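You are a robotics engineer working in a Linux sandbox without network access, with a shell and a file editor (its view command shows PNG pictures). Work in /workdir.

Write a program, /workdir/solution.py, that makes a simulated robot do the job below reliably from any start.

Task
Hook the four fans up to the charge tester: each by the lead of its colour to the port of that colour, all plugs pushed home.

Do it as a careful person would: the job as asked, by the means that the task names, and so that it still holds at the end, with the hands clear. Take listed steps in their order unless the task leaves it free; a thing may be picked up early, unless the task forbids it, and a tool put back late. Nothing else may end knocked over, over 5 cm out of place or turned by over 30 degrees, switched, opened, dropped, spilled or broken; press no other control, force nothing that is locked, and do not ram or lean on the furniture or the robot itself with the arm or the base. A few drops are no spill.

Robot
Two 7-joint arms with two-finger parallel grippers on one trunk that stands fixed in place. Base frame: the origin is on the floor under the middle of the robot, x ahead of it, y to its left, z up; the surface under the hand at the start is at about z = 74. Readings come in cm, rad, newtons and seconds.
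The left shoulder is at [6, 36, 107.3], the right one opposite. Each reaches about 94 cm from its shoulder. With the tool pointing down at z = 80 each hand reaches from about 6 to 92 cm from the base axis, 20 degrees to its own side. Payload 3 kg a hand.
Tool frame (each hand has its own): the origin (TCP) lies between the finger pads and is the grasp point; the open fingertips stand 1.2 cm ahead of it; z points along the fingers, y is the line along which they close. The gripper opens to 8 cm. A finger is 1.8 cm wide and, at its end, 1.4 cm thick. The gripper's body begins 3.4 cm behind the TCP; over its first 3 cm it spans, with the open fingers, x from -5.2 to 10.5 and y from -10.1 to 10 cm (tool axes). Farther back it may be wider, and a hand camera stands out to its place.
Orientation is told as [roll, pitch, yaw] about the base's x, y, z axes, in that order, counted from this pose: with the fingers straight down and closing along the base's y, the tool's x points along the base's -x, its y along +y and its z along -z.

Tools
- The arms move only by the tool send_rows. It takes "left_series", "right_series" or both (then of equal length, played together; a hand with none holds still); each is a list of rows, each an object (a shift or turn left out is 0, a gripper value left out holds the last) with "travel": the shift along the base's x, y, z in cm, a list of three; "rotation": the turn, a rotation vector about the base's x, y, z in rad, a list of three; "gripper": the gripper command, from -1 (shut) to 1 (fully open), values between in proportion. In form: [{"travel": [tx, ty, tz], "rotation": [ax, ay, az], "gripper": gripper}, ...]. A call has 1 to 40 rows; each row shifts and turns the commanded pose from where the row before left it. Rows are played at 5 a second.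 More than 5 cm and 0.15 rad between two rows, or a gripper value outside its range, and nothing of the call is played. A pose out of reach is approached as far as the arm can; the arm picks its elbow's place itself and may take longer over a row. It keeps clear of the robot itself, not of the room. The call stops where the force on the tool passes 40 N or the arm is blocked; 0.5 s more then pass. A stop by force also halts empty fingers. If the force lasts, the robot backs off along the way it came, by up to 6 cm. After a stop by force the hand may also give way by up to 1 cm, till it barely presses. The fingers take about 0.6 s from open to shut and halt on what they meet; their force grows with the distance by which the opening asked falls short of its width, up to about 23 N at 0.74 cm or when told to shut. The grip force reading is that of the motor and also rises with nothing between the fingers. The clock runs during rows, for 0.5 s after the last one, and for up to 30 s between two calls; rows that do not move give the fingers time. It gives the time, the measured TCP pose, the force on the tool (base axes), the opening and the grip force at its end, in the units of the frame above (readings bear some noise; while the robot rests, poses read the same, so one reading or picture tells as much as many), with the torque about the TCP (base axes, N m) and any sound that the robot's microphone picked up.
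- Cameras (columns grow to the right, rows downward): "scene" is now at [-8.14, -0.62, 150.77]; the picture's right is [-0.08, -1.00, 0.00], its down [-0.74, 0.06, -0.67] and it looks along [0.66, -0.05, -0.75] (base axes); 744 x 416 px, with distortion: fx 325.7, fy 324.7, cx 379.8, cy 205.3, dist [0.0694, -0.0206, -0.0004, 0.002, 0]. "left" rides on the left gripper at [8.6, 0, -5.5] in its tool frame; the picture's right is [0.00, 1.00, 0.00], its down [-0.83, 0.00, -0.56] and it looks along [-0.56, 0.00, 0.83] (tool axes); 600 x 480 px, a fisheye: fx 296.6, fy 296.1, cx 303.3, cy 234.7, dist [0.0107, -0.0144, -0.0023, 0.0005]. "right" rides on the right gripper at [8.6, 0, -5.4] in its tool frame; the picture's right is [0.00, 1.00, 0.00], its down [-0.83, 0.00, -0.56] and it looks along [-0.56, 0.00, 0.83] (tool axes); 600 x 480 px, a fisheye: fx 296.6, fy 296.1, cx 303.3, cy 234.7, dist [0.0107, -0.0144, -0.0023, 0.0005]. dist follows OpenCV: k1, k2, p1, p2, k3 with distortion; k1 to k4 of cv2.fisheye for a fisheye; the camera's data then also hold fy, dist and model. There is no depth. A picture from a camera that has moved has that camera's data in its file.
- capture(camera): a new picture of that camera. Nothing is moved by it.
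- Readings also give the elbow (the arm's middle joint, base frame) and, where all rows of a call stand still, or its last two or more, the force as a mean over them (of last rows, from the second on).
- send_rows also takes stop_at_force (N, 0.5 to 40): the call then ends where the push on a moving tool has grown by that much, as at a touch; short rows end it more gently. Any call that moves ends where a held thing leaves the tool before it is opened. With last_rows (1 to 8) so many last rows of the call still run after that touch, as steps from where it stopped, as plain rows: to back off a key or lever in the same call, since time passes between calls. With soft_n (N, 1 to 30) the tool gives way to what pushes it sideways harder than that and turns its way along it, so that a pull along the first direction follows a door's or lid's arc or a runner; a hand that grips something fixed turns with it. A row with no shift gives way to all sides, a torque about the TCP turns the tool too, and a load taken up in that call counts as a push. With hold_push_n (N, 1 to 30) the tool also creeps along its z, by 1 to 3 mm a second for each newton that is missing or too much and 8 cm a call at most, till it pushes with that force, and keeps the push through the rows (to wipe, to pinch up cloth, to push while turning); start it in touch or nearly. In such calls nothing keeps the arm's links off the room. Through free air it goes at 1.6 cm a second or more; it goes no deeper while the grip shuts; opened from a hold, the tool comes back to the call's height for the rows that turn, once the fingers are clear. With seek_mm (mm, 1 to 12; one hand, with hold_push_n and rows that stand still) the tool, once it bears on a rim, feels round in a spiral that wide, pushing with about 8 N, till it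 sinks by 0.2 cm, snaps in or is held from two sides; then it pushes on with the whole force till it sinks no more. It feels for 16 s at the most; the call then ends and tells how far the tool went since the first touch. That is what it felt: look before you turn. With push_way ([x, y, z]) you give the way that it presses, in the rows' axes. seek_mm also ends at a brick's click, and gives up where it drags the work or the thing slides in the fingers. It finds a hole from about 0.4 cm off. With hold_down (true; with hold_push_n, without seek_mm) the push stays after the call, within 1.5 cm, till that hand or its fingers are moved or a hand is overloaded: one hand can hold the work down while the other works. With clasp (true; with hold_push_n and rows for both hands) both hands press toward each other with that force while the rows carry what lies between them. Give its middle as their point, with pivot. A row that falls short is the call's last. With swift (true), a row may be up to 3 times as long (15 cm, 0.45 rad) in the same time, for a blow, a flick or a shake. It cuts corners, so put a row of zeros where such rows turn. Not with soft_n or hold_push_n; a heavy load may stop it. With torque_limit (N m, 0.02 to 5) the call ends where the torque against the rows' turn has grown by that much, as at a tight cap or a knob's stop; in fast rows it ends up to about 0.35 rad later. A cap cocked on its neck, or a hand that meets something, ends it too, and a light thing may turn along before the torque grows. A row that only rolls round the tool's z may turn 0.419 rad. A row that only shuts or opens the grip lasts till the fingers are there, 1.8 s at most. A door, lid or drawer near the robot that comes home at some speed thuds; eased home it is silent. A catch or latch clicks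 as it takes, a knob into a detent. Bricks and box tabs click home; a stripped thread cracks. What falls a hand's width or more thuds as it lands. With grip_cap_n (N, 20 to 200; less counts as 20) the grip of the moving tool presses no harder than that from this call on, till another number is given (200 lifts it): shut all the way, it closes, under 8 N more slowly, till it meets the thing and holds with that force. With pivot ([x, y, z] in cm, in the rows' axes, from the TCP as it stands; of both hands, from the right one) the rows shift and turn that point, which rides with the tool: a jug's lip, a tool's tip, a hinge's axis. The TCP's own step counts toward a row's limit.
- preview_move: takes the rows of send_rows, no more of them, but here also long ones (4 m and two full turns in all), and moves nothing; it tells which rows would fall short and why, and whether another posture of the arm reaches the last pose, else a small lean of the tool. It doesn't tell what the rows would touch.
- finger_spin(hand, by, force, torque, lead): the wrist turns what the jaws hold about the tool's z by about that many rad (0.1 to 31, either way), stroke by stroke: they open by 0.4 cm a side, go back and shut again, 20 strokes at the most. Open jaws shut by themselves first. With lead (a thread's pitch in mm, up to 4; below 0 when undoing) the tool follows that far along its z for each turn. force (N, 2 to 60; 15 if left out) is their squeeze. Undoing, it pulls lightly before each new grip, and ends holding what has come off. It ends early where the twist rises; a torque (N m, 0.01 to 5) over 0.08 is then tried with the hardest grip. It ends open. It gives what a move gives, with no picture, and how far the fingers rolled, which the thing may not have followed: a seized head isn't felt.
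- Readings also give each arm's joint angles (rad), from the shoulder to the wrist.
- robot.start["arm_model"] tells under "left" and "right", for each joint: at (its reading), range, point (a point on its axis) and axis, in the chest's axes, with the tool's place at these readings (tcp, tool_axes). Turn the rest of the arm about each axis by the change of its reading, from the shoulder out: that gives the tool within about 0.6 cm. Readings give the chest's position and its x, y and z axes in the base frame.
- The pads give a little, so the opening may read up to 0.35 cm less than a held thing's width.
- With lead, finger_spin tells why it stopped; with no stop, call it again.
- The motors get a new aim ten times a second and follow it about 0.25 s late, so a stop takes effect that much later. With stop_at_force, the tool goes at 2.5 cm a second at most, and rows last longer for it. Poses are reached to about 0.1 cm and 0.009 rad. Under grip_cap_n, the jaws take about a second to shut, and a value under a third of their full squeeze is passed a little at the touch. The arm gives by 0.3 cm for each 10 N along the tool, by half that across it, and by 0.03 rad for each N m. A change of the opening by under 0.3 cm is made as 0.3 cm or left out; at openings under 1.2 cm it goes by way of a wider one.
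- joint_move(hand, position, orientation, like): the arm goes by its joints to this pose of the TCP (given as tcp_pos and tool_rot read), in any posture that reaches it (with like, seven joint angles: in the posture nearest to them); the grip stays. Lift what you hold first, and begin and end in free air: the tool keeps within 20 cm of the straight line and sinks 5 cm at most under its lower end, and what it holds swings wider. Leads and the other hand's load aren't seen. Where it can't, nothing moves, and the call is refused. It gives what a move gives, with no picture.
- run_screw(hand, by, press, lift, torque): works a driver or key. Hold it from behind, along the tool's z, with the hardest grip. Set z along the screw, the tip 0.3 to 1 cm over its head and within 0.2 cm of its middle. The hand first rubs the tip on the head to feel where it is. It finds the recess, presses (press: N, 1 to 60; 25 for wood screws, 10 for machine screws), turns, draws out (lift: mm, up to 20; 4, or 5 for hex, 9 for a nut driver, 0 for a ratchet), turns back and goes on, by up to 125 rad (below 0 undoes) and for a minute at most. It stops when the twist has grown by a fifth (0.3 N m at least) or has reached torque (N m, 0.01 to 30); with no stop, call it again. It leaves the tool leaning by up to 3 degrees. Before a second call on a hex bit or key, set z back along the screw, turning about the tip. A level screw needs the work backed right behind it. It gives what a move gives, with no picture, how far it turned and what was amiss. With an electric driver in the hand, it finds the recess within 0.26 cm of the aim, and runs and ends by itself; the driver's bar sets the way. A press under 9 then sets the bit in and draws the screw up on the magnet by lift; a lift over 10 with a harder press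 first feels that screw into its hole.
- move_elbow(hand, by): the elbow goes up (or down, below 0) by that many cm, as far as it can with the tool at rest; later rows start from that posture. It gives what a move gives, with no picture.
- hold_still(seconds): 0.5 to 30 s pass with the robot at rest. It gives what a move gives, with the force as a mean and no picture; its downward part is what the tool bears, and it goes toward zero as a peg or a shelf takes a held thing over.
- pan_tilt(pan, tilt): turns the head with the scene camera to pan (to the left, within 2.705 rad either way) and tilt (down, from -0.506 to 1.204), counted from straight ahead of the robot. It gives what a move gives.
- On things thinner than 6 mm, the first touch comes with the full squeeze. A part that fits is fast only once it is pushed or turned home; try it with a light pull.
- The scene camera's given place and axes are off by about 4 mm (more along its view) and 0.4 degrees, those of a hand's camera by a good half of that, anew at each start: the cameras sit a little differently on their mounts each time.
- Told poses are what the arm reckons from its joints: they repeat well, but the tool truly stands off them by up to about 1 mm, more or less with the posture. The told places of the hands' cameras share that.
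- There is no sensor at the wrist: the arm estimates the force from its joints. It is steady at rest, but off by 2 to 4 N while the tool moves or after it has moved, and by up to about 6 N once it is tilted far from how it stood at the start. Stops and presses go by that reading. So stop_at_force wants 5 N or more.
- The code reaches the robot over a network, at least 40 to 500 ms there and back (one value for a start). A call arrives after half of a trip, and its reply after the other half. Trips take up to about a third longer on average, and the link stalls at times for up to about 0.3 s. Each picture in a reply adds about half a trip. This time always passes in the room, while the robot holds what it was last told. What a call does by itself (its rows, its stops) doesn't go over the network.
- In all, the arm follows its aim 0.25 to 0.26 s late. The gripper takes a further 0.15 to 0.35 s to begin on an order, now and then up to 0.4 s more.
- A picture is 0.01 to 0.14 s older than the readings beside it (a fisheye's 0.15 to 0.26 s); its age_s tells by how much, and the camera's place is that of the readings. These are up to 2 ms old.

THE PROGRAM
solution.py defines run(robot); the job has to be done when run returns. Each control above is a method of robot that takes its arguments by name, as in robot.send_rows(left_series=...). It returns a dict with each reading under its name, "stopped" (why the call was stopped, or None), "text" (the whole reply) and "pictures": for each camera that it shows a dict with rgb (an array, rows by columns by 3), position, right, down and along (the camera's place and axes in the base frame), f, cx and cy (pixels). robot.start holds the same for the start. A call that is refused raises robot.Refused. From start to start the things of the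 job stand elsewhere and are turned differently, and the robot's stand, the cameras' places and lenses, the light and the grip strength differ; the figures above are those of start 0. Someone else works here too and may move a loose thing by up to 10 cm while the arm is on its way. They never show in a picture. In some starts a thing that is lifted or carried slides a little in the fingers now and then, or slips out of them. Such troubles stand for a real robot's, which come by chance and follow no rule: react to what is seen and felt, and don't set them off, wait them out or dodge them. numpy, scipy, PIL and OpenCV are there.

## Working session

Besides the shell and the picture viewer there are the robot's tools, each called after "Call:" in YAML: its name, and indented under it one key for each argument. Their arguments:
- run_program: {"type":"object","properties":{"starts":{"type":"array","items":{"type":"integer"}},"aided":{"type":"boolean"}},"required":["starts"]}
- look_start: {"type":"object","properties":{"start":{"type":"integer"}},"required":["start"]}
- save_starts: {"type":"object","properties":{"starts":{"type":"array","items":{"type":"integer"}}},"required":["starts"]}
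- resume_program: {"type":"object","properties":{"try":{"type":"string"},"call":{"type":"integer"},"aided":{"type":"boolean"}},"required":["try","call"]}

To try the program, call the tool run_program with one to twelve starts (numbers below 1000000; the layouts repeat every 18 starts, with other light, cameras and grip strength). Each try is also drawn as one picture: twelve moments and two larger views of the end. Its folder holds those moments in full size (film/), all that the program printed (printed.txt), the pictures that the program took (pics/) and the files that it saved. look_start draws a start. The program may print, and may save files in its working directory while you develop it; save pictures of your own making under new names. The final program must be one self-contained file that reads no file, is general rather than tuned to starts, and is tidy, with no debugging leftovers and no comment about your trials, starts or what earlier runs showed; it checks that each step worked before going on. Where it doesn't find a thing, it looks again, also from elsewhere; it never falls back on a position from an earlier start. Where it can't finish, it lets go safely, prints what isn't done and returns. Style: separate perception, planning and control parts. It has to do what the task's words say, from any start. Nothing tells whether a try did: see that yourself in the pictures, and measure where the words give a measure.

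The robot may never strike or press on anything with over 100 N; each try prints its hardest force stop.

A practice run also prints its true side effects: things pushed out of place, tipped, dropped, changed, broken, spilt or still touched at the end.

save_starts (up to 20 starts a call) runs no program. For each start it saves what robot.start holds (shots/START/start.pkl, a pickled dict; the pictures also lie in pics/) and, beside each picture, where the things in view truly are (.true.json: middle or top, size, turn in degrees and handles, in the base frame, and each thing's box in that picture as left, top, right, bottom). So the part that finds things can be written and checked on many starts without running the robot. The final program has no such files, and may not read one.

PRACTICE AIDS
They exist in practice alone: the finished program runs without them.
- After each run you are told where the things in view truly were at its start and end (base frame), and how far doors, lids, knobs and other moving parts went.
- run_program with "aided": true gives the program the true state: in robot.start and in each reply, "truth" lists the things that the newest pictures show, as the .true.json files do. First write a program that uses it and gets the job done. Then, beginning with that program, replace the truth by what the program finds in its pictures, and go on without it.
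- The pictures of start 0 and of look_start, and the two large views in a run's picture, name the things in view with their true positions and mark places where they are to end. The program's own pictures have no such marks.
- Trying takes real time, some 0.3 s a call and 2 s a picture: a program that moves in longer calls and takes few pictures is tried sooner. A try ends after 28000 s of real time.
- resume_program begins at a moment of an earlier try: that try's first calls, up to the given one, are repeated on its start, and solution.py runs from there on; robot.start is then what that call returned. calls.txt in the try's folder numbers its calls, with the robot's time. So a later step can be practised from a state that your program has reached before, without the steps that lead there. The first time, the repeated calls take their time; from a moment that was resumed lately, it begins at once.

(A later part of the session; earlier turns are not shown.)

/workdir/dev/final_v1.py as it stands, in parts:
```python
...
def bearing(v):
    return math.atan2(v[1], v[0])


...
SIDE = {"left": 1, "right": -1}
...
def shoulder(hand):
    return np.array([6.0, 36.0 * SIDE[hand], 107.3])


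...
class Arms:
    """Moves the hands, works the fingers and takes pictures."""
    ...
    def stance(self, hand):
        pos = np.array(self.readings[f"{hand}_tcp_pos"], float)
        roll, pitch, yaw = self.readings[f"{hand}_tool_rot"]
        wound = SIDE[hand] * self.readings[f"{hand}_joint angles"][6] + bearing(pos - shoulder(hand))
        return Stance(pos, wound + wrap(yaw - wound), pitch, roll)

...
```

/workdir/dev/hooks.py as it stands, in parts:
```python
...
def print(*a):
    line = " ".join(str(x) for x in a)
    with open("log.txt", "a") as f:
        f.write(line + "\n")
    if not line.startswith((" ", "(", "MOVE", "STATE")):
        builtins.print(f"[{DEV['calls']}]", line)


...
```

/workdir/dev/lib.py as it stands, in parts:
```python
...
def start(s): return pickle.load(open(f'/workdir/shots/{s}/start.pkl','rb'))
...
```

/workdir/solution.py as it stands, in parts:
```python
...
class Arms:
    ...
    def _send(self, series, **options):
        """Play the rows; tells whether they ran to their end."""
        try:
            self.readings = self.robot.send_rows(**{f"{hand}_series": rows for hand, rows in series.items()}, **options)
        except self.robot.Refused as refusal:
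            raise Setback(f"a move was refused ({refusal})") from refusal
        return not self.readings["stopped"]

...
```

```bash
cd /workdir/dev; cat build.py; cat short.sh brief.sh part.sh; grep -n "# DEV" ../src/*.py | cut -c1-200 | head -50; md5sum ../solution.py; cp ../solution.py /workdir/dev/final_v1.py
```

```text
#!/usr/bin/env python3
"""build.py [final] [trace] [resume=RUN:CALL] [extra=file]"""
import sys,glob,re,subprocess
src=''.join(open(f).read() for f in sorted(glob.glob('/workdir/src/*.py')))
a=sys.argv[1:]
if 'final' in a:
    src=''.join(l.replace('#FINAL ','') for l in src.splitlines(True) if not l.rstrip().endswith('# DEV'))
else:
    src+=open('/workdir/dev/hooks.py').read()
    if 'trace' in a: src+='TRACE = True\n'
    for x in a:
        if x.startswith('resume='):
            run,call=x[7:].split(':')
            log=glob.glob(f'/workdir/runs/{run}/**/log.txt',recursive=True)[0]
            src+='RESUME = '+[l for l in open(log) if l.startswith(f'STATE {call} ')][0].split(' ',2)[2]
        if x.startswith('extra='): src+=open(x[6:]).read()
open('/workdir/solution.py','w').write(src);compile(src,'solution.py','exec')
print(len(src.splitlines()),'lines');subprocess.run('date')
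#!/bin/bash
# one line a run: the moves
for r in "$@"; do echo -n "$r: "; awk '/^ +#/{n=$1} /^MOVE|^The|^Stop|unseen|pushed False|pop|refused/{print n, $0}' /workdir/runs/$r/log.txt | python3 -c "
import sys,re
o=[]
for l in sys.stdin:
    m=re.match(r\"#(\d+) MOVE \('(\w)\w+', '(\w)\w+'\) (\w)\w+ (\w\w\w)\w* \[(.*?)\] cost ([\d.]+) (lay)? ?(None|\[)\",l)
    if m:
        s=[float(x) for x in m[6].split()]
        o.append(f'{m[1]}:{m[2]}{m[3]}'+('' if m[5]=='ahe' else '-'+m[5])+(f' p{s[4]}' if s[4] else '')+(' r' if s[5] else '')+(' L' if m[8] else '')+(' S' if m[9]=='[' else '')+(f' c{m[7]}' if float(m[7])>4 else ''))
    else: o.append('<'+re.sub(r' +',' ',re.sub(r'needs another go|#\d+ [\d.]+ [lr] .*heard','',l.strip()))[:70]+'>')
print(', '.join(o))"; done
#!/bin/bash
# brief.sh RUN : moves and setbacks with call numbers
awk '/^ +#/{n=$1} /^MOVE|^The|^Stop|unseen|pushed False|pop/{print n, $0}' /workdir/runs/$1/log.txt | sed 's/ q [-0-9. ]*/ /; s/  */ /g' | cut -c1-${2:-170}
#!/bin/bash
# part.sh RUN from to
awk "/#$2 /,/#$3 /" /workdir/runs/$1/log.txt | grep -vE "${4:-seen|STATE|options}" | sed 's/ q [-0-9. ]*/ /; s/  */ /g' | cut -c1-250
../src/30_bench.py:129:    print(key, len(sights), fit.x.round(2), np.abs(fit.fun).max().round(1))  # DEV
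../src/40_plugs.py:254:    print("      hold misfit", round(fit.misfit, 3), guess.pose.inner(fit.pose.pos).round(2), (guess.pose.turn_to(fit.pose) @ guess.pose.axes).round(3))  # DEV
../src/40_plugs.py:271:    print("      seat", key, round(fit.misfit, 3), round(-x, 2), round(y, 2))  # DEV
../src/50_plan.py:198:        print("   options", [(m.grasp.plug.key, round(float(m.cost), 1), round(float(c), 1)) for c, m in options])  # DEV
../src/70_control.py:41:        dev_sent(self, series)  # DEV
../src/70_control.py:88:            DEV["calls"] += 1; print("   untwist")  # DEV
../src/70_control.py:92:                DEV["calls"] -= 1; dev_sent(self, [hand])  # DEV
../src/70_control.py:124:        dev_looked(self, hand, reply)  # DEV
../src/80_job.py:8:MOST_MOVES = 24  # DEV
../src/80_job.py:146:            dev_plug("close", plug)  # DEV
../src/80_job.py:199:        dev_trace(self, hand)  # DEV
../src/80_job.py:221:            dev_plug("held", Plug(*plug.key, arms.stance(hand).tool @ hold))  # DEV
../src/80_job.py:230:            print("   pushed", snapped, ((arms.stance(hand).pos - home.pos) @ socket.axes).round(2))  # DEV
../src/80_job.py:287:            grasp = move.grasp; print("MOVE", grasp.plug.key, grasp.hand, grasp.style, grasp.stance.numbers().round(2), "cost", round(move.cost, 1), "lay" if move.lay else "", mov
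../src/80_job.py:324:            dev_scene(self, scene)  # DEV
../src/80_job.py:336:        if not dev_resume(self):  # DEV
../src/80_job.py:337:            self.find_fixtures(); self.survey_sockets()  # DEV
../src/80_job.py:341:            dev_state(self)  # DEV
bcac690126d7a468a3b0b5e0d5dc4577  ../solution.py
```

```bash
cd /workdir/runs; md5sum ../solution.py ../dev/final_v1.py; sed -n 128,175p 035_start110/calls.txt | tr '\n' ';'; echo; echo; sed -n 92,245p 036_start122/calls.txt | sed 's/send_rows/r/; s/capture/C/; s/ s / /' | tr '\n' ';'; echo; ls 035_start110/pics | grep png | tr '\n' ' '; echo; ls 036_start122/pics | grep png | tr '\n' ' '; ls 035_start110/film 036_start122/film
```

```text
bcac690126d7a468a3b0b5e0d5dc4577  ../solution.py
bcac690126d7a468a3b0b5e0d5dc4577  ../dev/final_v1.py
128 319.1 s send_rows;129 323.4 s send_rows;130 323.4 s capture;131 323.6 s capture;132 328.3 s send_rows;133 332.7 s send_rows;134 332.8 s capture;135 336.4 s send_rows;136 339.8 s send_rows;137 341.2 s send_rows;138 343.0 s send_rows;139 345.6 s send_rows;140 347.4 s joint_move;141 351.4 s send_rows;142 359.2 s send_rows;143 362.2 s send_rows;144 366.1 s send_rows;145 367.3 s send_rows;146 368.9 s send_rows;147 372.0 s send_rows;148 375.7 s joint_move;149 375.8 s capture;150 376.0 s capture;151 381.6 s send_rows;152 384.8 s send_rows;153 385.0 s capture;154 387.9 s send_rows;155 391.3 s send_rows;156 392.5 s send_rows;157 394.3 s send_rows;158 397.1 s send_rows;159 398.6 s send_rows;160 400.2 s send_rows;161 401.4 s send_rows;162 403.4 s send_rows;163 407.6 s send_rows;164 407.7 s capture;165 407.9 s capture;166 413.0 s send_rows;167 416.8 s send_rows;168 416.9 s capture;169 419.1 s send_rows;170 422.5 s send_rows;171 423.7 s send_rows;172 425.5 s send_rows;173 429.1 s send_rows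;174 429.2 s capture;175 431.6 s send_rows;

92 245.5 r;93 247.3 r;94 251.5 r;95 251.6 C;96 251.7 C;97 258.6 r;98 262.6 r;99 262.7 C;100 267.2 r;101 270.6 r;102 271.8 r;103 273.6 r;104 276.0 r;105 277.7 joint_move;106 281.7 r;107 289.4 r;108 292.4 r;109 296.3 r;110 297.3 r;111 298.9 r;112 302.1 r;113 305.6 joint_move;114 305.7 C;115 305.8 C;116 312.7 r;117 315.9 r;118 316.0 C;119 319.4 r;120 322.8 r;121 324.0 r;122 325.8 r;123 327.6 r;124 329.2 r;125 331.0 r;126 332.2 r;127 334.2 r;128 338.4 r;129 338.5 C;130 338.6 C;131 345.6 r;132 349.8 r;133 349.9 C;134 353.0 r;135 356.2 r;136 357.4 r;137 359.2 r;138 361.0 r;139 362.6 r;140 364.1 r;141 365.4 r;142 367.3 r;143 371.6 r;144 371.6 C;145 371.8 C;146 378.5 r;147 381.7 r;148 381.8 C;149 384.7 r;150 388.1 r;151 389.3 r;152 391.1 r;153 393.5 r;154 393.6 C;155 396.0 r;156 400.2 r;157 401.2 r;158 403.0 r;159 407.2 r;160 407.3 C;161 407.5 C;162 413.1 r;163 417.1 r;164 417.1 C;165 420.0 r;166 423.4 r;167 424.6 r;168 426.4 r;169 430.3 r;170 430.6 C;171 433.0 r;172 443.1 r;173 445.7 r;174 447.7 r;175 449.5 r;176 452.5 r;177 452.6 C;178 452.8 C;179 457.7 r;180 460.9 r;181 461.0 C;182 464.5 r;183 467.7 r;184 468.9 r;185 470.7 r;186 473.7 r;187 477.9 r;188 485.1 r;189 488.1 r;190 489.7 r;191 491.5 r;192 492.7 r;193 494.7 r;194 498.7 r;195 498.8 C;196 499.0 C;197 504.0 r;198 508.4 r;199 508.5 C;200 511.2 r;201 514.6 r;202 515.6 r;203 517.4 r;204 521.7 r;205 521.8 C;206 524.2 r;207 528.5 r;208 529.7 r;209 531.5 r;210 535.7 r;211 535.8 C;212 536.0 C;213 539.8 r;214 544.4 r;215 544.5 C;216 547.2 r;217 550.6 r;218 551.8 r;219 553.6 r;220 558.0 r;221 558.1 C;222 560.5 r;223 564.7 r;224 565.9 r;225 567.7 r;226 572.3 r;227 575.7 r;228 575.8 C;229 578.0 r;230 578.1 C;231 580.2 r;232 580.3 C;233 582.3 r;234 582.4 C;235 586.7 r;236 592.3 r;237 592.4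 C;238 594.4 r;239 594.5 C;240 596.7 r;241 596.8 C;242 599.1 r;243 599.2 C;244 603.6 r;
000_left.png 000_right.png 000_scene.png 002_left.png 003_right.png 007_left.png 009_left.png 012_left.png 014_left.png 018_right.png 021_right.png 023_right.png 025_right.png 028_left.png 029_right.png 033_right.png 046_right.png 055_left.png 056_right.png 060_right.png 068_right.png 076_left.png 077_right.png 081_left.png 093_left.png 100_left.png 101_right.png 105_left.png 112_left.png 119_left.png 120_right.png 124_right.png 136_right.png 144_left.png 145_right.png 149_right.png 155_right.png 162_left.png 163_right.png 166_left.png 184_left.png 185_right.png 189_right.png 201_left.png 202_right.png 205_right.png 212_right.png 218_left.png 219_right.png 223_left.png 229_left.png 237_right.png 239_right.png 241_right.png 243_right.png 247_left.png 249_left.png 251_left.png 253_left.png 
000_left.png 000_right.png 000_scene.png 002_left.png 003_right.png 007_left.png 009_left.png 012_left.png 014_left.png 018_right.png 021_right.png 023_right.png 025_right.png 028_left.png 029_right.png 033_right.png 048_right.png 056_left.png 057_right.png 061_right.png 069_right.png 077_left.png 078_right.png 082_right.png 094_right.png 101_left.png 102_right.png 106_right.png 113_right.png 121_left.png 122_right.png 126_left.png 145_left.png 146_right.png 149_right.png 161_left.png 162_right.png 166_right.png 178_left.png 179_right.png 182_right.png 189_right.png 196_left.png 197_right.png 200_left.png 207_left.png 214_left.png 215_right.png 219_left.png 234_left.png 235_right.png 238_right.png 245_right.png 251_left.png 252_right.png 256_left.png 262_left.png 270_right.png 272_right.png 274_right.png 276_right.png 279_left.png 281_left.png 283_left.png 285_left.png 035_start110/film:
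00_0s.png
01_31s.png
02_55s.png
03_83s.png
04_110s.png
05_141s.png
06_170s.png
07_221s.png
08_279s.png
09_359s.png
10_425s.png
11_513s.png

036_start122/film:
00_0s.png
01_32s.png
02_66s.png
03_94s.png
04_125s.png
05_167s.png
06_202s.png
07_259s.png
08_323s.png
09_407s.png
10_511s.png
11_604s.png
```

View /workdir/runs/036_start122/film.png

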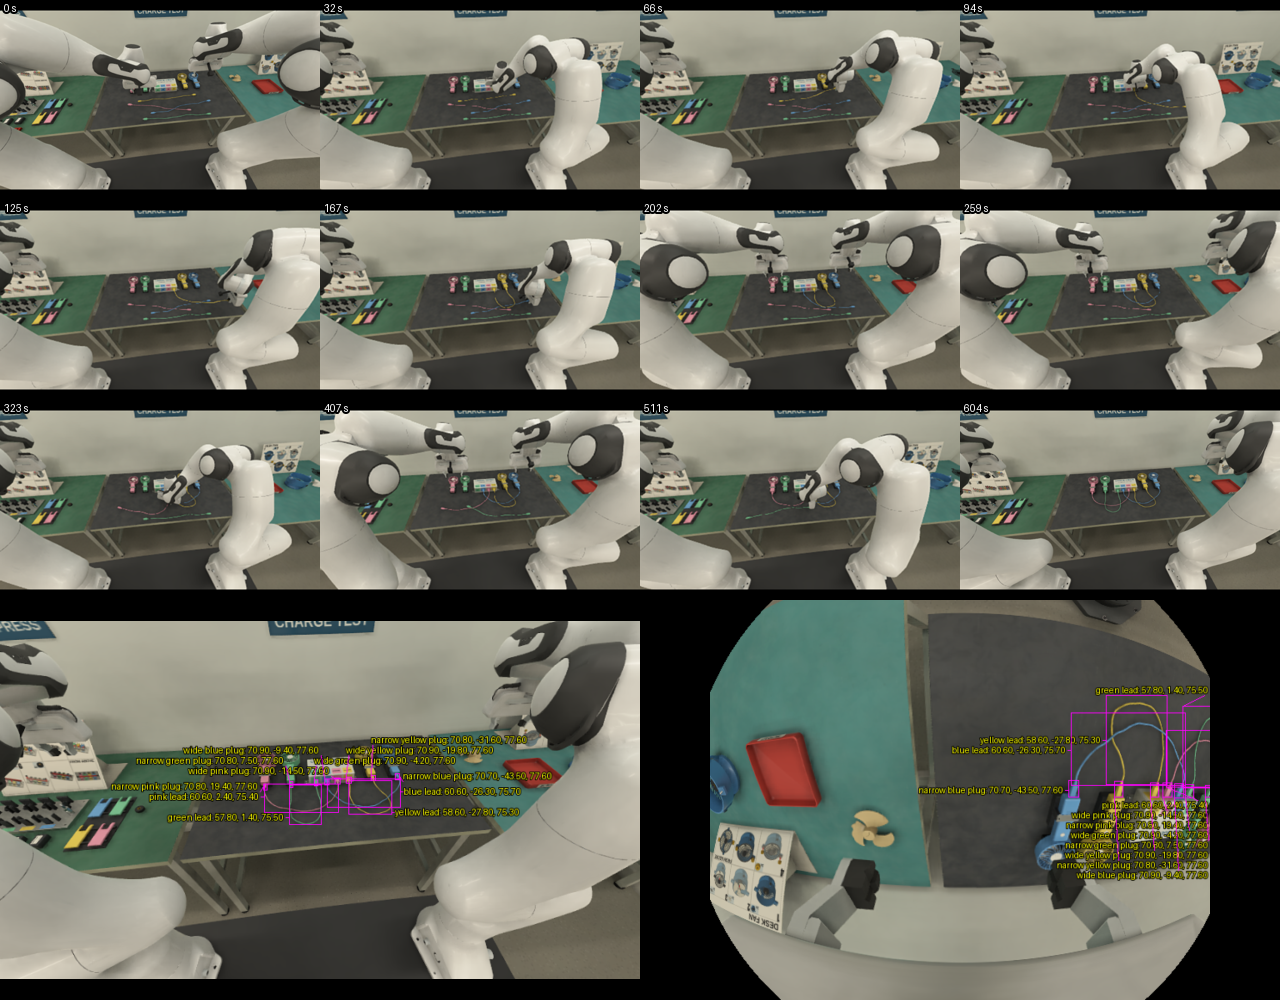

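```bash
cd /workdir; cat > solution.py <<'E'
def run(robot):
    print(robot.start["text"])
    print("stopped:", robot.start.get("stopped"))
E
```

```text
(no output)
```

Call:
resume_program:
  try: "036_start122"
  call: 108

```text
start 122: the program ran to its end; ended at 292 s after 0 calls; force stops 0; side effects: ct lead pink a is still touched; picture: runs/037_start122/film.png
truly, at the start (base frame, cm): pink lead middle [54.0, -3.7, 74.2]; wide pink plug middle [59.6, 21.3, 74.5], turned -13.0 degrees; narrow pink plug middle [48.1, -28.5, 74.5], turned 170.0 degrees; green lead middle [42.6, -17.7, 74.2]; wide green plug middle [42.9, 7.9, 74.5], turned -1.0 degrees; narrow green plug middle [42.2, -43.2, 74.5], turned 179.0 degrees; yellow lead middle [63.8, -12.5, 74.2]; wide yellow plug middle [65.1, -38.0, 74.5], turned -177.0 degrees; narrow yellow plug middle [62.5, 13.0, 74.5], turned 3.0 degrees; blue lead middle [52.3, -23.2, 74.3]; wide blue plug middle [56.1, -48.4, 74.5], turned -173.0 degrees; narrow blue plug middle [48.2, 1.7, 74.5], turned 5.0 degrees
truly, at the end (base frame, cm): pink lead middle [52.4, 5.9, 77.4]; wide pink plug middle [59.7, -12.8, 86.6], turned -111.0 degrees; narrow pink plug middle [56.9, 29.5, 74.5], turned -26.0 degrees; green lead middle [42.6, -17.7, 74.2]; wide green plug middle [42.9, 7.9, 74.5], turned -1.0 degrees; narrow green plug middle [42.2, -43.2, 74.5], turned 179.0 degrees; yellow lead middle [58.7, -27.8, 75.3]; wide yellow plug middle [70.9, -19.8, 77.6], turned -90.0 degrees; narrow yellow plug middle [70.8, -31.6, 77.6], turned -88.0 degrees; blue lead middle [60.6, -26.3, 75.8]; wide blue plug middle [70.9, -9.4, 77.6], turned -89.0 degrees; narrow blue plug middle [70.7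, -43.5, 77.7], turned -90.0 degrees
time: 292.4
left_tcp_pos: [58.7, -12.45, 87.57]
left_tool_rot: [0.003, -0.454, -0.363]
left_wrist_force: [-0.3, 2.0, 0.3]
left_torque: [-0.15, 0.21, -0.09]
left_opening: 1.61
left_grasp_force: 25.1
left_joint angles: [2.857, -1.723, -1.527, 1.775, -2.121, 1.449, 1.131]
left_elbow: [38.3, 36.91, 102.88]
left hand out of reach, approached as far as the arm can: row 11 (row 11: joint 1, 2 at its end (1 is at the shoulder); short by 1.7 cm and 0.14 rad)
right_tcp_pos: [53.97, -66.0, 112.0]
right_tool_rot: [0.0, 0.001, 0.005]
right_wrist_force: [1.6, -0.2, 0.4]
right_torque: [-0.11, 0.16, -0.1]
right_opening: 7.97
right_grasp_force: 0.0
right_joint angles: [-0.452, 0.024, -0.106, 1.911, 0.0, 1.208, -0.565]
right_elbow: [13.7, -40.69, 138.7]
left joints allow a turn about the tool's z of: [4.712, -0.873]
chest position: [-0.02, -0.02, 107.31]
chest axes: [[1.0, 0.0001, 0.0], [-0.0001, 1.0, 0.0], [0.0, 0.0, 1.0]]
head pan, tilt: [-0.113, 0.822]
stopped: None
```

Call:
resume_program:
  try: "035_start110"
  call: 143

```text
start 110: the program ran to its end; ended at 362 s after 0 calls; force stops 0; side effects: ct lead pink a is still touched; picture: runs/038_start110/film.png
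truly, at the start (base frame, cm): pink lead middle [56.6, -6.4, 74.3]; wide pink plug middle [59.1, 18.6, 74.5], turned 3.0 degrees; narrow pink plug middle [57.4, -30.8, 74.5], turned -157.0 degrees; green lead middle [44.7, -6.4, 74.2]; wide green plug middle [46.2, 19.1, 74.5], turned -4.0 degrees; narrow green plug middle [43.0, -31.9, 74.5], turned 176.0 degrees; yellow lead middle [67.2, -3.7, 74.2]; wide yellow plug middle [66.4, -29.3, 74.5], turned 178.0 degrees; narrow yellow plug middle [68.1, 21.8, 74.5], turned -2.0 degrees; blue lead middle [58.2, -18.2, 74.2]; wide blue plug middle [63.3, -43.1, 74.5], turned -170.0 degrees; narrow blue plug middle [53.7, 6.7, 74.5], turned 5.0 degrees
truly, at the end (base frame, cm): pink lead middle [51.5, 6.2, 77.8]; wide pink plug middle [59.6, -12.9, 86.7], turned -111.0 degrees; narrow pink plug middle [51.6, 30.7, 74.5], turned -7.0 degrees; green lead middle [58.0, 2.9, 75.4]; wide green plug middle [70.9, -4.2, 77.6], turned -90.0 degrees; narrow green plug middle [70.8, 7.6, 77.6], turned -92.0 degrees; yellow lead middle [58.1, -24.8, 75.4]; wide yellow plug middle [70.9, -19.8, 77.6], turned -90.0 degrees; narrow yellow plug middle [70.8, -31.5, 77.6], turned -90.0 degrees; blue lead middle [60.7, -26.4, 75.5]; wide blue plug middle [70.9, -9.4, 77.6], turned -89.0 degrees; narrow blue plug middle [70.8, -43.5, 77.6], turned -90.0 degrees
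time: 362.1
left_tcp_pos: [58.79, -12.53, 87.72]
left_tool_rot: [0.002, -0.452, -0.377]
left_wrist_force: [0.8, -1.0, 0.2]
left_torque: [0.17, 0.21, -0.05]
left_opening: 1.61
left_grasp_force: 40.7
left_joint angles: [2.857, -1.665, -1.562, 1.766, -2.068, 1.4, 1.133]
left_elbow: [38.52, 36.91, 104.41]
left hand out of reach, approached as far as the arm can: row 11 (row 11: joint 1 at its end (1 is at the shoulder); short by 1.7 cm and 0.14 rad)
right_tcp_pos: [54.03, -65.97, 111.97]
right_tool_rot: [0.0, -0.001, -0.002]
right_wrist_force: [-0.7, -0.4, -0.7]
right_torque: [-0.17, 0.25, 0.03]
right_opening: 7.99
right_grasp_force: 0.2
right_joint angles: [-0.428, 0.024, -0.131, 1.913, 0.003, 1.204, -0.559]
right_elbow: [13.7, -40.7, 138.71]
left joints allow a turn about the tool's z of: [4.712, -0.873]
chest position: [0.01, 0.01, 107.3]
chest axes: [[1.0, 0.0001, 0.0], [-0.0001, 1.0, 0.0], [0.0, 0.0, 1.0]]
head pan, tilt: [-0.038, 0.82]
stopped: None
```

```bash
cd /workdir; cp dev/final_v1.py solution.py; md5sum solution.py
```

```text
bcac690126d7a468a3b0b5e0d5dc4577  solution.py
```

```bash
cd /workdir; cp dev/final_v1.py solution.py; cat >> solution.py <<'E'


def run(robot):
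    arms = Arms(robot)
    hand = "left"
    def show(tag):
        r = arms.readings
        print(tag, r["left_tcp_pos"], r["left_tool_rot"], r["left_joint angles"], r["left_elbow"])
    show("start")
    joints, now = arms.readings[f"{hand}_joint angles"], arms.stance(hand)
    swing = SIDE[hand] * bearing(now.pos - shoulder(hand))
    upright = [-swing, 0.0, 0.0, joints[3], 0.0, joints[5], SIDE[hand] * now.yaw - swing]
    try:
        arms.readings = robot.joint_move(hand=hand, position=now.pos.tolist(), like=[float(q) for q in upright], orientation=arms.readings[f"{hand}_tool_rot"])
        show("after joint_move")
    except robot.Refused as e:
        print("refused", e)
E
```

```text
(no output)
```

Call:
resume_program:
  try: "036_start122"
  call: 106

```text
start 122: the program ran to its end; ended at 284 s after 1 calls; force stops 0; side effects: ct lead pink a is still touched; picture: runs/039_start122/film.png
truly, at the start (base frame, cm): pink lead middle [54.0, -3.7, 74.2]; wide pink plug middle [59.6, 21.3, 74.5], turned -13.0 degrees; narrow pink plug middle [48.1, -28.5, 74.5], turned 170.0 degrees; green lead middle [42.6, -17.7, 74.2]; wide green plug middle [42.9, 7.9, 74.5], turned -1.0 degrees; narrow green plug middle [42.2, -43.2, 74.5], turned 179.0 degrees; yellow lead middle [63.8, -12.5, 74.2]; wide yellow plug middle [65.1, -38.0, 74.5], turned -177.0 degrees; narrow yellow plug middle [62.5, 13.0, 74.5], turned 3.0 degrees; blue lead middle [52.3, -23.2, 74.3]; wide blue plug middle [56.1, -48.4, 74.5], turned -173.0 degrees; narrow blue plug middle [48.2, 1.7, 74.5], turned 5.0 degrees
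truly, at the end (base frame, cm): pink lead middle [54.6, 30.7, 104.4]; wide pink plug middle [59.1, 35.1, 125.8], turned -41.0 degrees; narrow pink plug middle [54.2, 31.5, 79.0], turned 140.0 degrees; green lead middle [42.6, -17.7, 74.2]; wide green plug middle [42.9, 7.9, 74.5], turned -1.0 degrees; narrow green plug middle [42.2, -43.2, 74.5], turned 179.0 degrees; yellow lead middle [58.7, -27.8, 75.3]; wide yellow plug middle [70.9, -19.8, 77.6], turned -90.0 degrees; narrow yellow plug middle [70.8, -31.6, 77.6], turned -88.0 degrees; blue lead middle [60.6, -26.3, 75.8]; wide blue plug middle [70.9, -9.4, 77.6], turned -89.0 degrees; narrow blue plug middle [70.7, -43.5, 77.7], turned -90.0 degrees
start [58.43, 34.26, 126.86] [0.002, -0.45, 0.855] [0.665, -0.295, -0.428, 1.939, -0.543, 1.292, 1.201] [6.59, 39.9, 139.7]
after joint_move [58.44, 34.29, 126.83] [0.003, -0.45, 0.855] [-0.106, -0.274, 0.227, 1.955, -0.332, 1.213, 1.054] [5.41, 34.11, 139.92]
```

```bash
cd /workdir; cp dev/final_v1.py solution.py; md5sum solution.py; head -c 1500 runs/034_start72/log.txt; echo; python3 - <<'E'
import glob,re,numpy as np
for f in sorted(glob.glob('/workdir/runs/0[1-3]*/log.txt')):
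    worst=None
    for l in open(f):
        m=re.search(r' q ((?:-?[\d.]+ ){6}-?[\d.]+)',l)
        if m:
            q=np.array(m[1].split(),float)
            if worst is None or abs(q[0])>abs(worst[0]): worst=q; line=l
    if worst is not None and abs(worst[0])>1.6: print(f.split('/')[3],worst,line.split()[0])
print(len(glob.glob('/workdir/runs/0[1-3]*/log.txt')))
E
```

```text
bcac690126d7a468a3b0b5e0d5dc4577  solution.py
     #1 2.6 l [58.7, 18.04, 111.46] [-0.003, -0.106, 0.0] F [1.9, -0.9, 0.7] 8.01 0.1 q 0.2 -0.1 0.1 2.1 -0.0 1.0 0.3
     #1 2.6 r [58.63, -17.94, 111.49] [-0.002, -0.101, 0.002] F [0.5, -0.1, -0.2] 8.01 0.1 q 0.2 -0.1 0.2 2.0 -0.0 1.1 0.3
     #2 look left 8.01
     #3 look right 8.01
     #4 10.6 r [53.91, -66.04, 111.94] [0.002, -0.003, -0.007] F [0.8, 0.9, -1.9] 8.01 0.0 q -0.2 0.0 -0.3 1.9 0.0 1.2 -0.6
     #5 13.4 l [63.01, 24.28, 85.19] [0.003, -0.368, 0.0] F [0.6, -1.0, 1.9] 8.01 0.0 q 0.3 0.4 -0.1 2.3 -0.4 0.1 0.6
     #6 look left 8.01
     #7 15.4 l [63.28, 12.26, 85.23] [0.0, -0.377, 0.001] F [0.3, 0.1, 1.3] 8.01 0.1 q 0.6 0.5 -0.2 2.2 -0.4 0.2 0.8
     #8 look left 8.01
     #9 17.5 l [63.79, 0.85, 85.24] [-0.002, -0.377, 0.003] F [0.4, -0.3, 0.8] 8.01 0.1 q 0.7 0.6 -0.2 1.9 -0.4 0.3 0.9
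     #10 look left 8.01
     #11 19.3 l [63.77, -5.23, 85.26] [0.002, -0.374, -0.004] F [0.0, 0.9, -0.6] 8.01 0.1 q 0.8 0.7 -0.2 1.8 -0.3 0.4 1.0
     #12 look left 8.01
     #13 24.4 l [54.03, 66.05, 112.02] [-0.002, 0.002, -0.004] F [1.6, -0.5, 0.2] 8.01 0.1 q -0.0 0.0 -0.5 1.9 0.0 1.2 -0.6
     #14 29.1 r [63.86, -9.31, 85.28] [0.002, -0.374, 0.002] F [1.0, -0.2, 0.1] 8.01 0.1 q 0.5 0.5 -0.1 2.1 -0.5 0.2 0.9
     #15 look right 8.01
     #16 31.0 r [63.85, -15.11, 85.23] [0.002, -0.374, 0.0] F [-0.2, -0.3, -0.2] 8.01 0.0 q 0.4 0.5 -0.1 2.2 -0.5 0.2 0.8
     #17 look right 8.01
     #18 33.0 r [63.23, -26.26, 85.22] [-0.005, -0.374, 0.005] F [-0.2, 1.4, 0.1] 8.01 0.1 q 0.1 0.4
012_start13 [ 2.4  0.2 -1.9  2.1  0.3  1.3  0.3] #252
014_start0 [ 2.   0.7 -2.5  2.5  0.4  1.3 -0.7] #228
014_start13 [-2.9 -0.5  2.9  2.3  0.6  0.2 -3.7] #142
015_start4 [ 1.9  0.8 -1.9  2.2  0.7  1.6 -0.3] #52
015_start7 [ 2.9 -1.7 -1.6  1.5 -1.8  1.5  1.2] #118
017_start12 [ 2.6  0.4 -2.6  2.  -0.   1.6  1.7] #175
017_start16 [ 1.7 -0.1 -1.   2.3 -0.1  0.9 -0.8] #134
017_start4 [ 2.1  0.5 -2.   2.3  0.5  1.4 -0.2] #56
018_start36 [ 2.4 -0.3 -1.7  2.3  0.2  0.5 -1.1] #128
018_start38 [ 2.9 -1.6 -1.6  1.8 -2.   1.4  1.2] #138
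018_start39 [-2.  -0.7  2.3  2.5  1.   0.3  1. ] #44
018_start45 [-2.4 -0.6  2.4  2.4  1.1  0.5  0.4] #48
018_start50 [ 2.   0.8 -1.3  2.4  1.1  0.8  1.5] #129
021_start54 [ 2.1  0.7 -1.2  2.5  1.1  0.7  1.4] #223
021_start57 [-1.8 -0.6  2.4  2.6  1.3  0.4  1.1] #203
021_start58 [ 1.8  1.  -1.9  2.2  0.8  1.7 -0.5] #126
025_start54 [ 1.7  0.6 -1.8  2.1  0.5  1.4 -0.3] #227
63
```

```bash
cd /workdir; md5sum solution.py runs/035_start100/solution.py runs/036_start130/solution.py; cat runs/035_*/printed.txt runs/036_*/printed.txt | sort | uniq -c; tail -9 solution.py
```

```text
bcac690126d7a468a3b0b5e0d5dc4577  solution.py
bcac690126d7a468a3b0b5e0d5dc4577  runs/035_start100/solution.py
bcac690126d7a468a3b0b5e0d5dc4577  runs/036_start130/solution.py
     24 All four fans are hooked up.
      1 The wide pink plug needs another go: it slipped out of the fingers.
      2 The wide pink plug needs another go: the hand was held up on its way.
      3 The wide yellow plug needs another go: it slipped out of the fingers.

def run(robot):
    job = Job(Arms(robot))
    try:
        job.hook_up()
    except (Setback, robot.Refused) as trouble:
        print(f"Stopping: {trouble}.")
    job.withdraw()
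    job.report()
```

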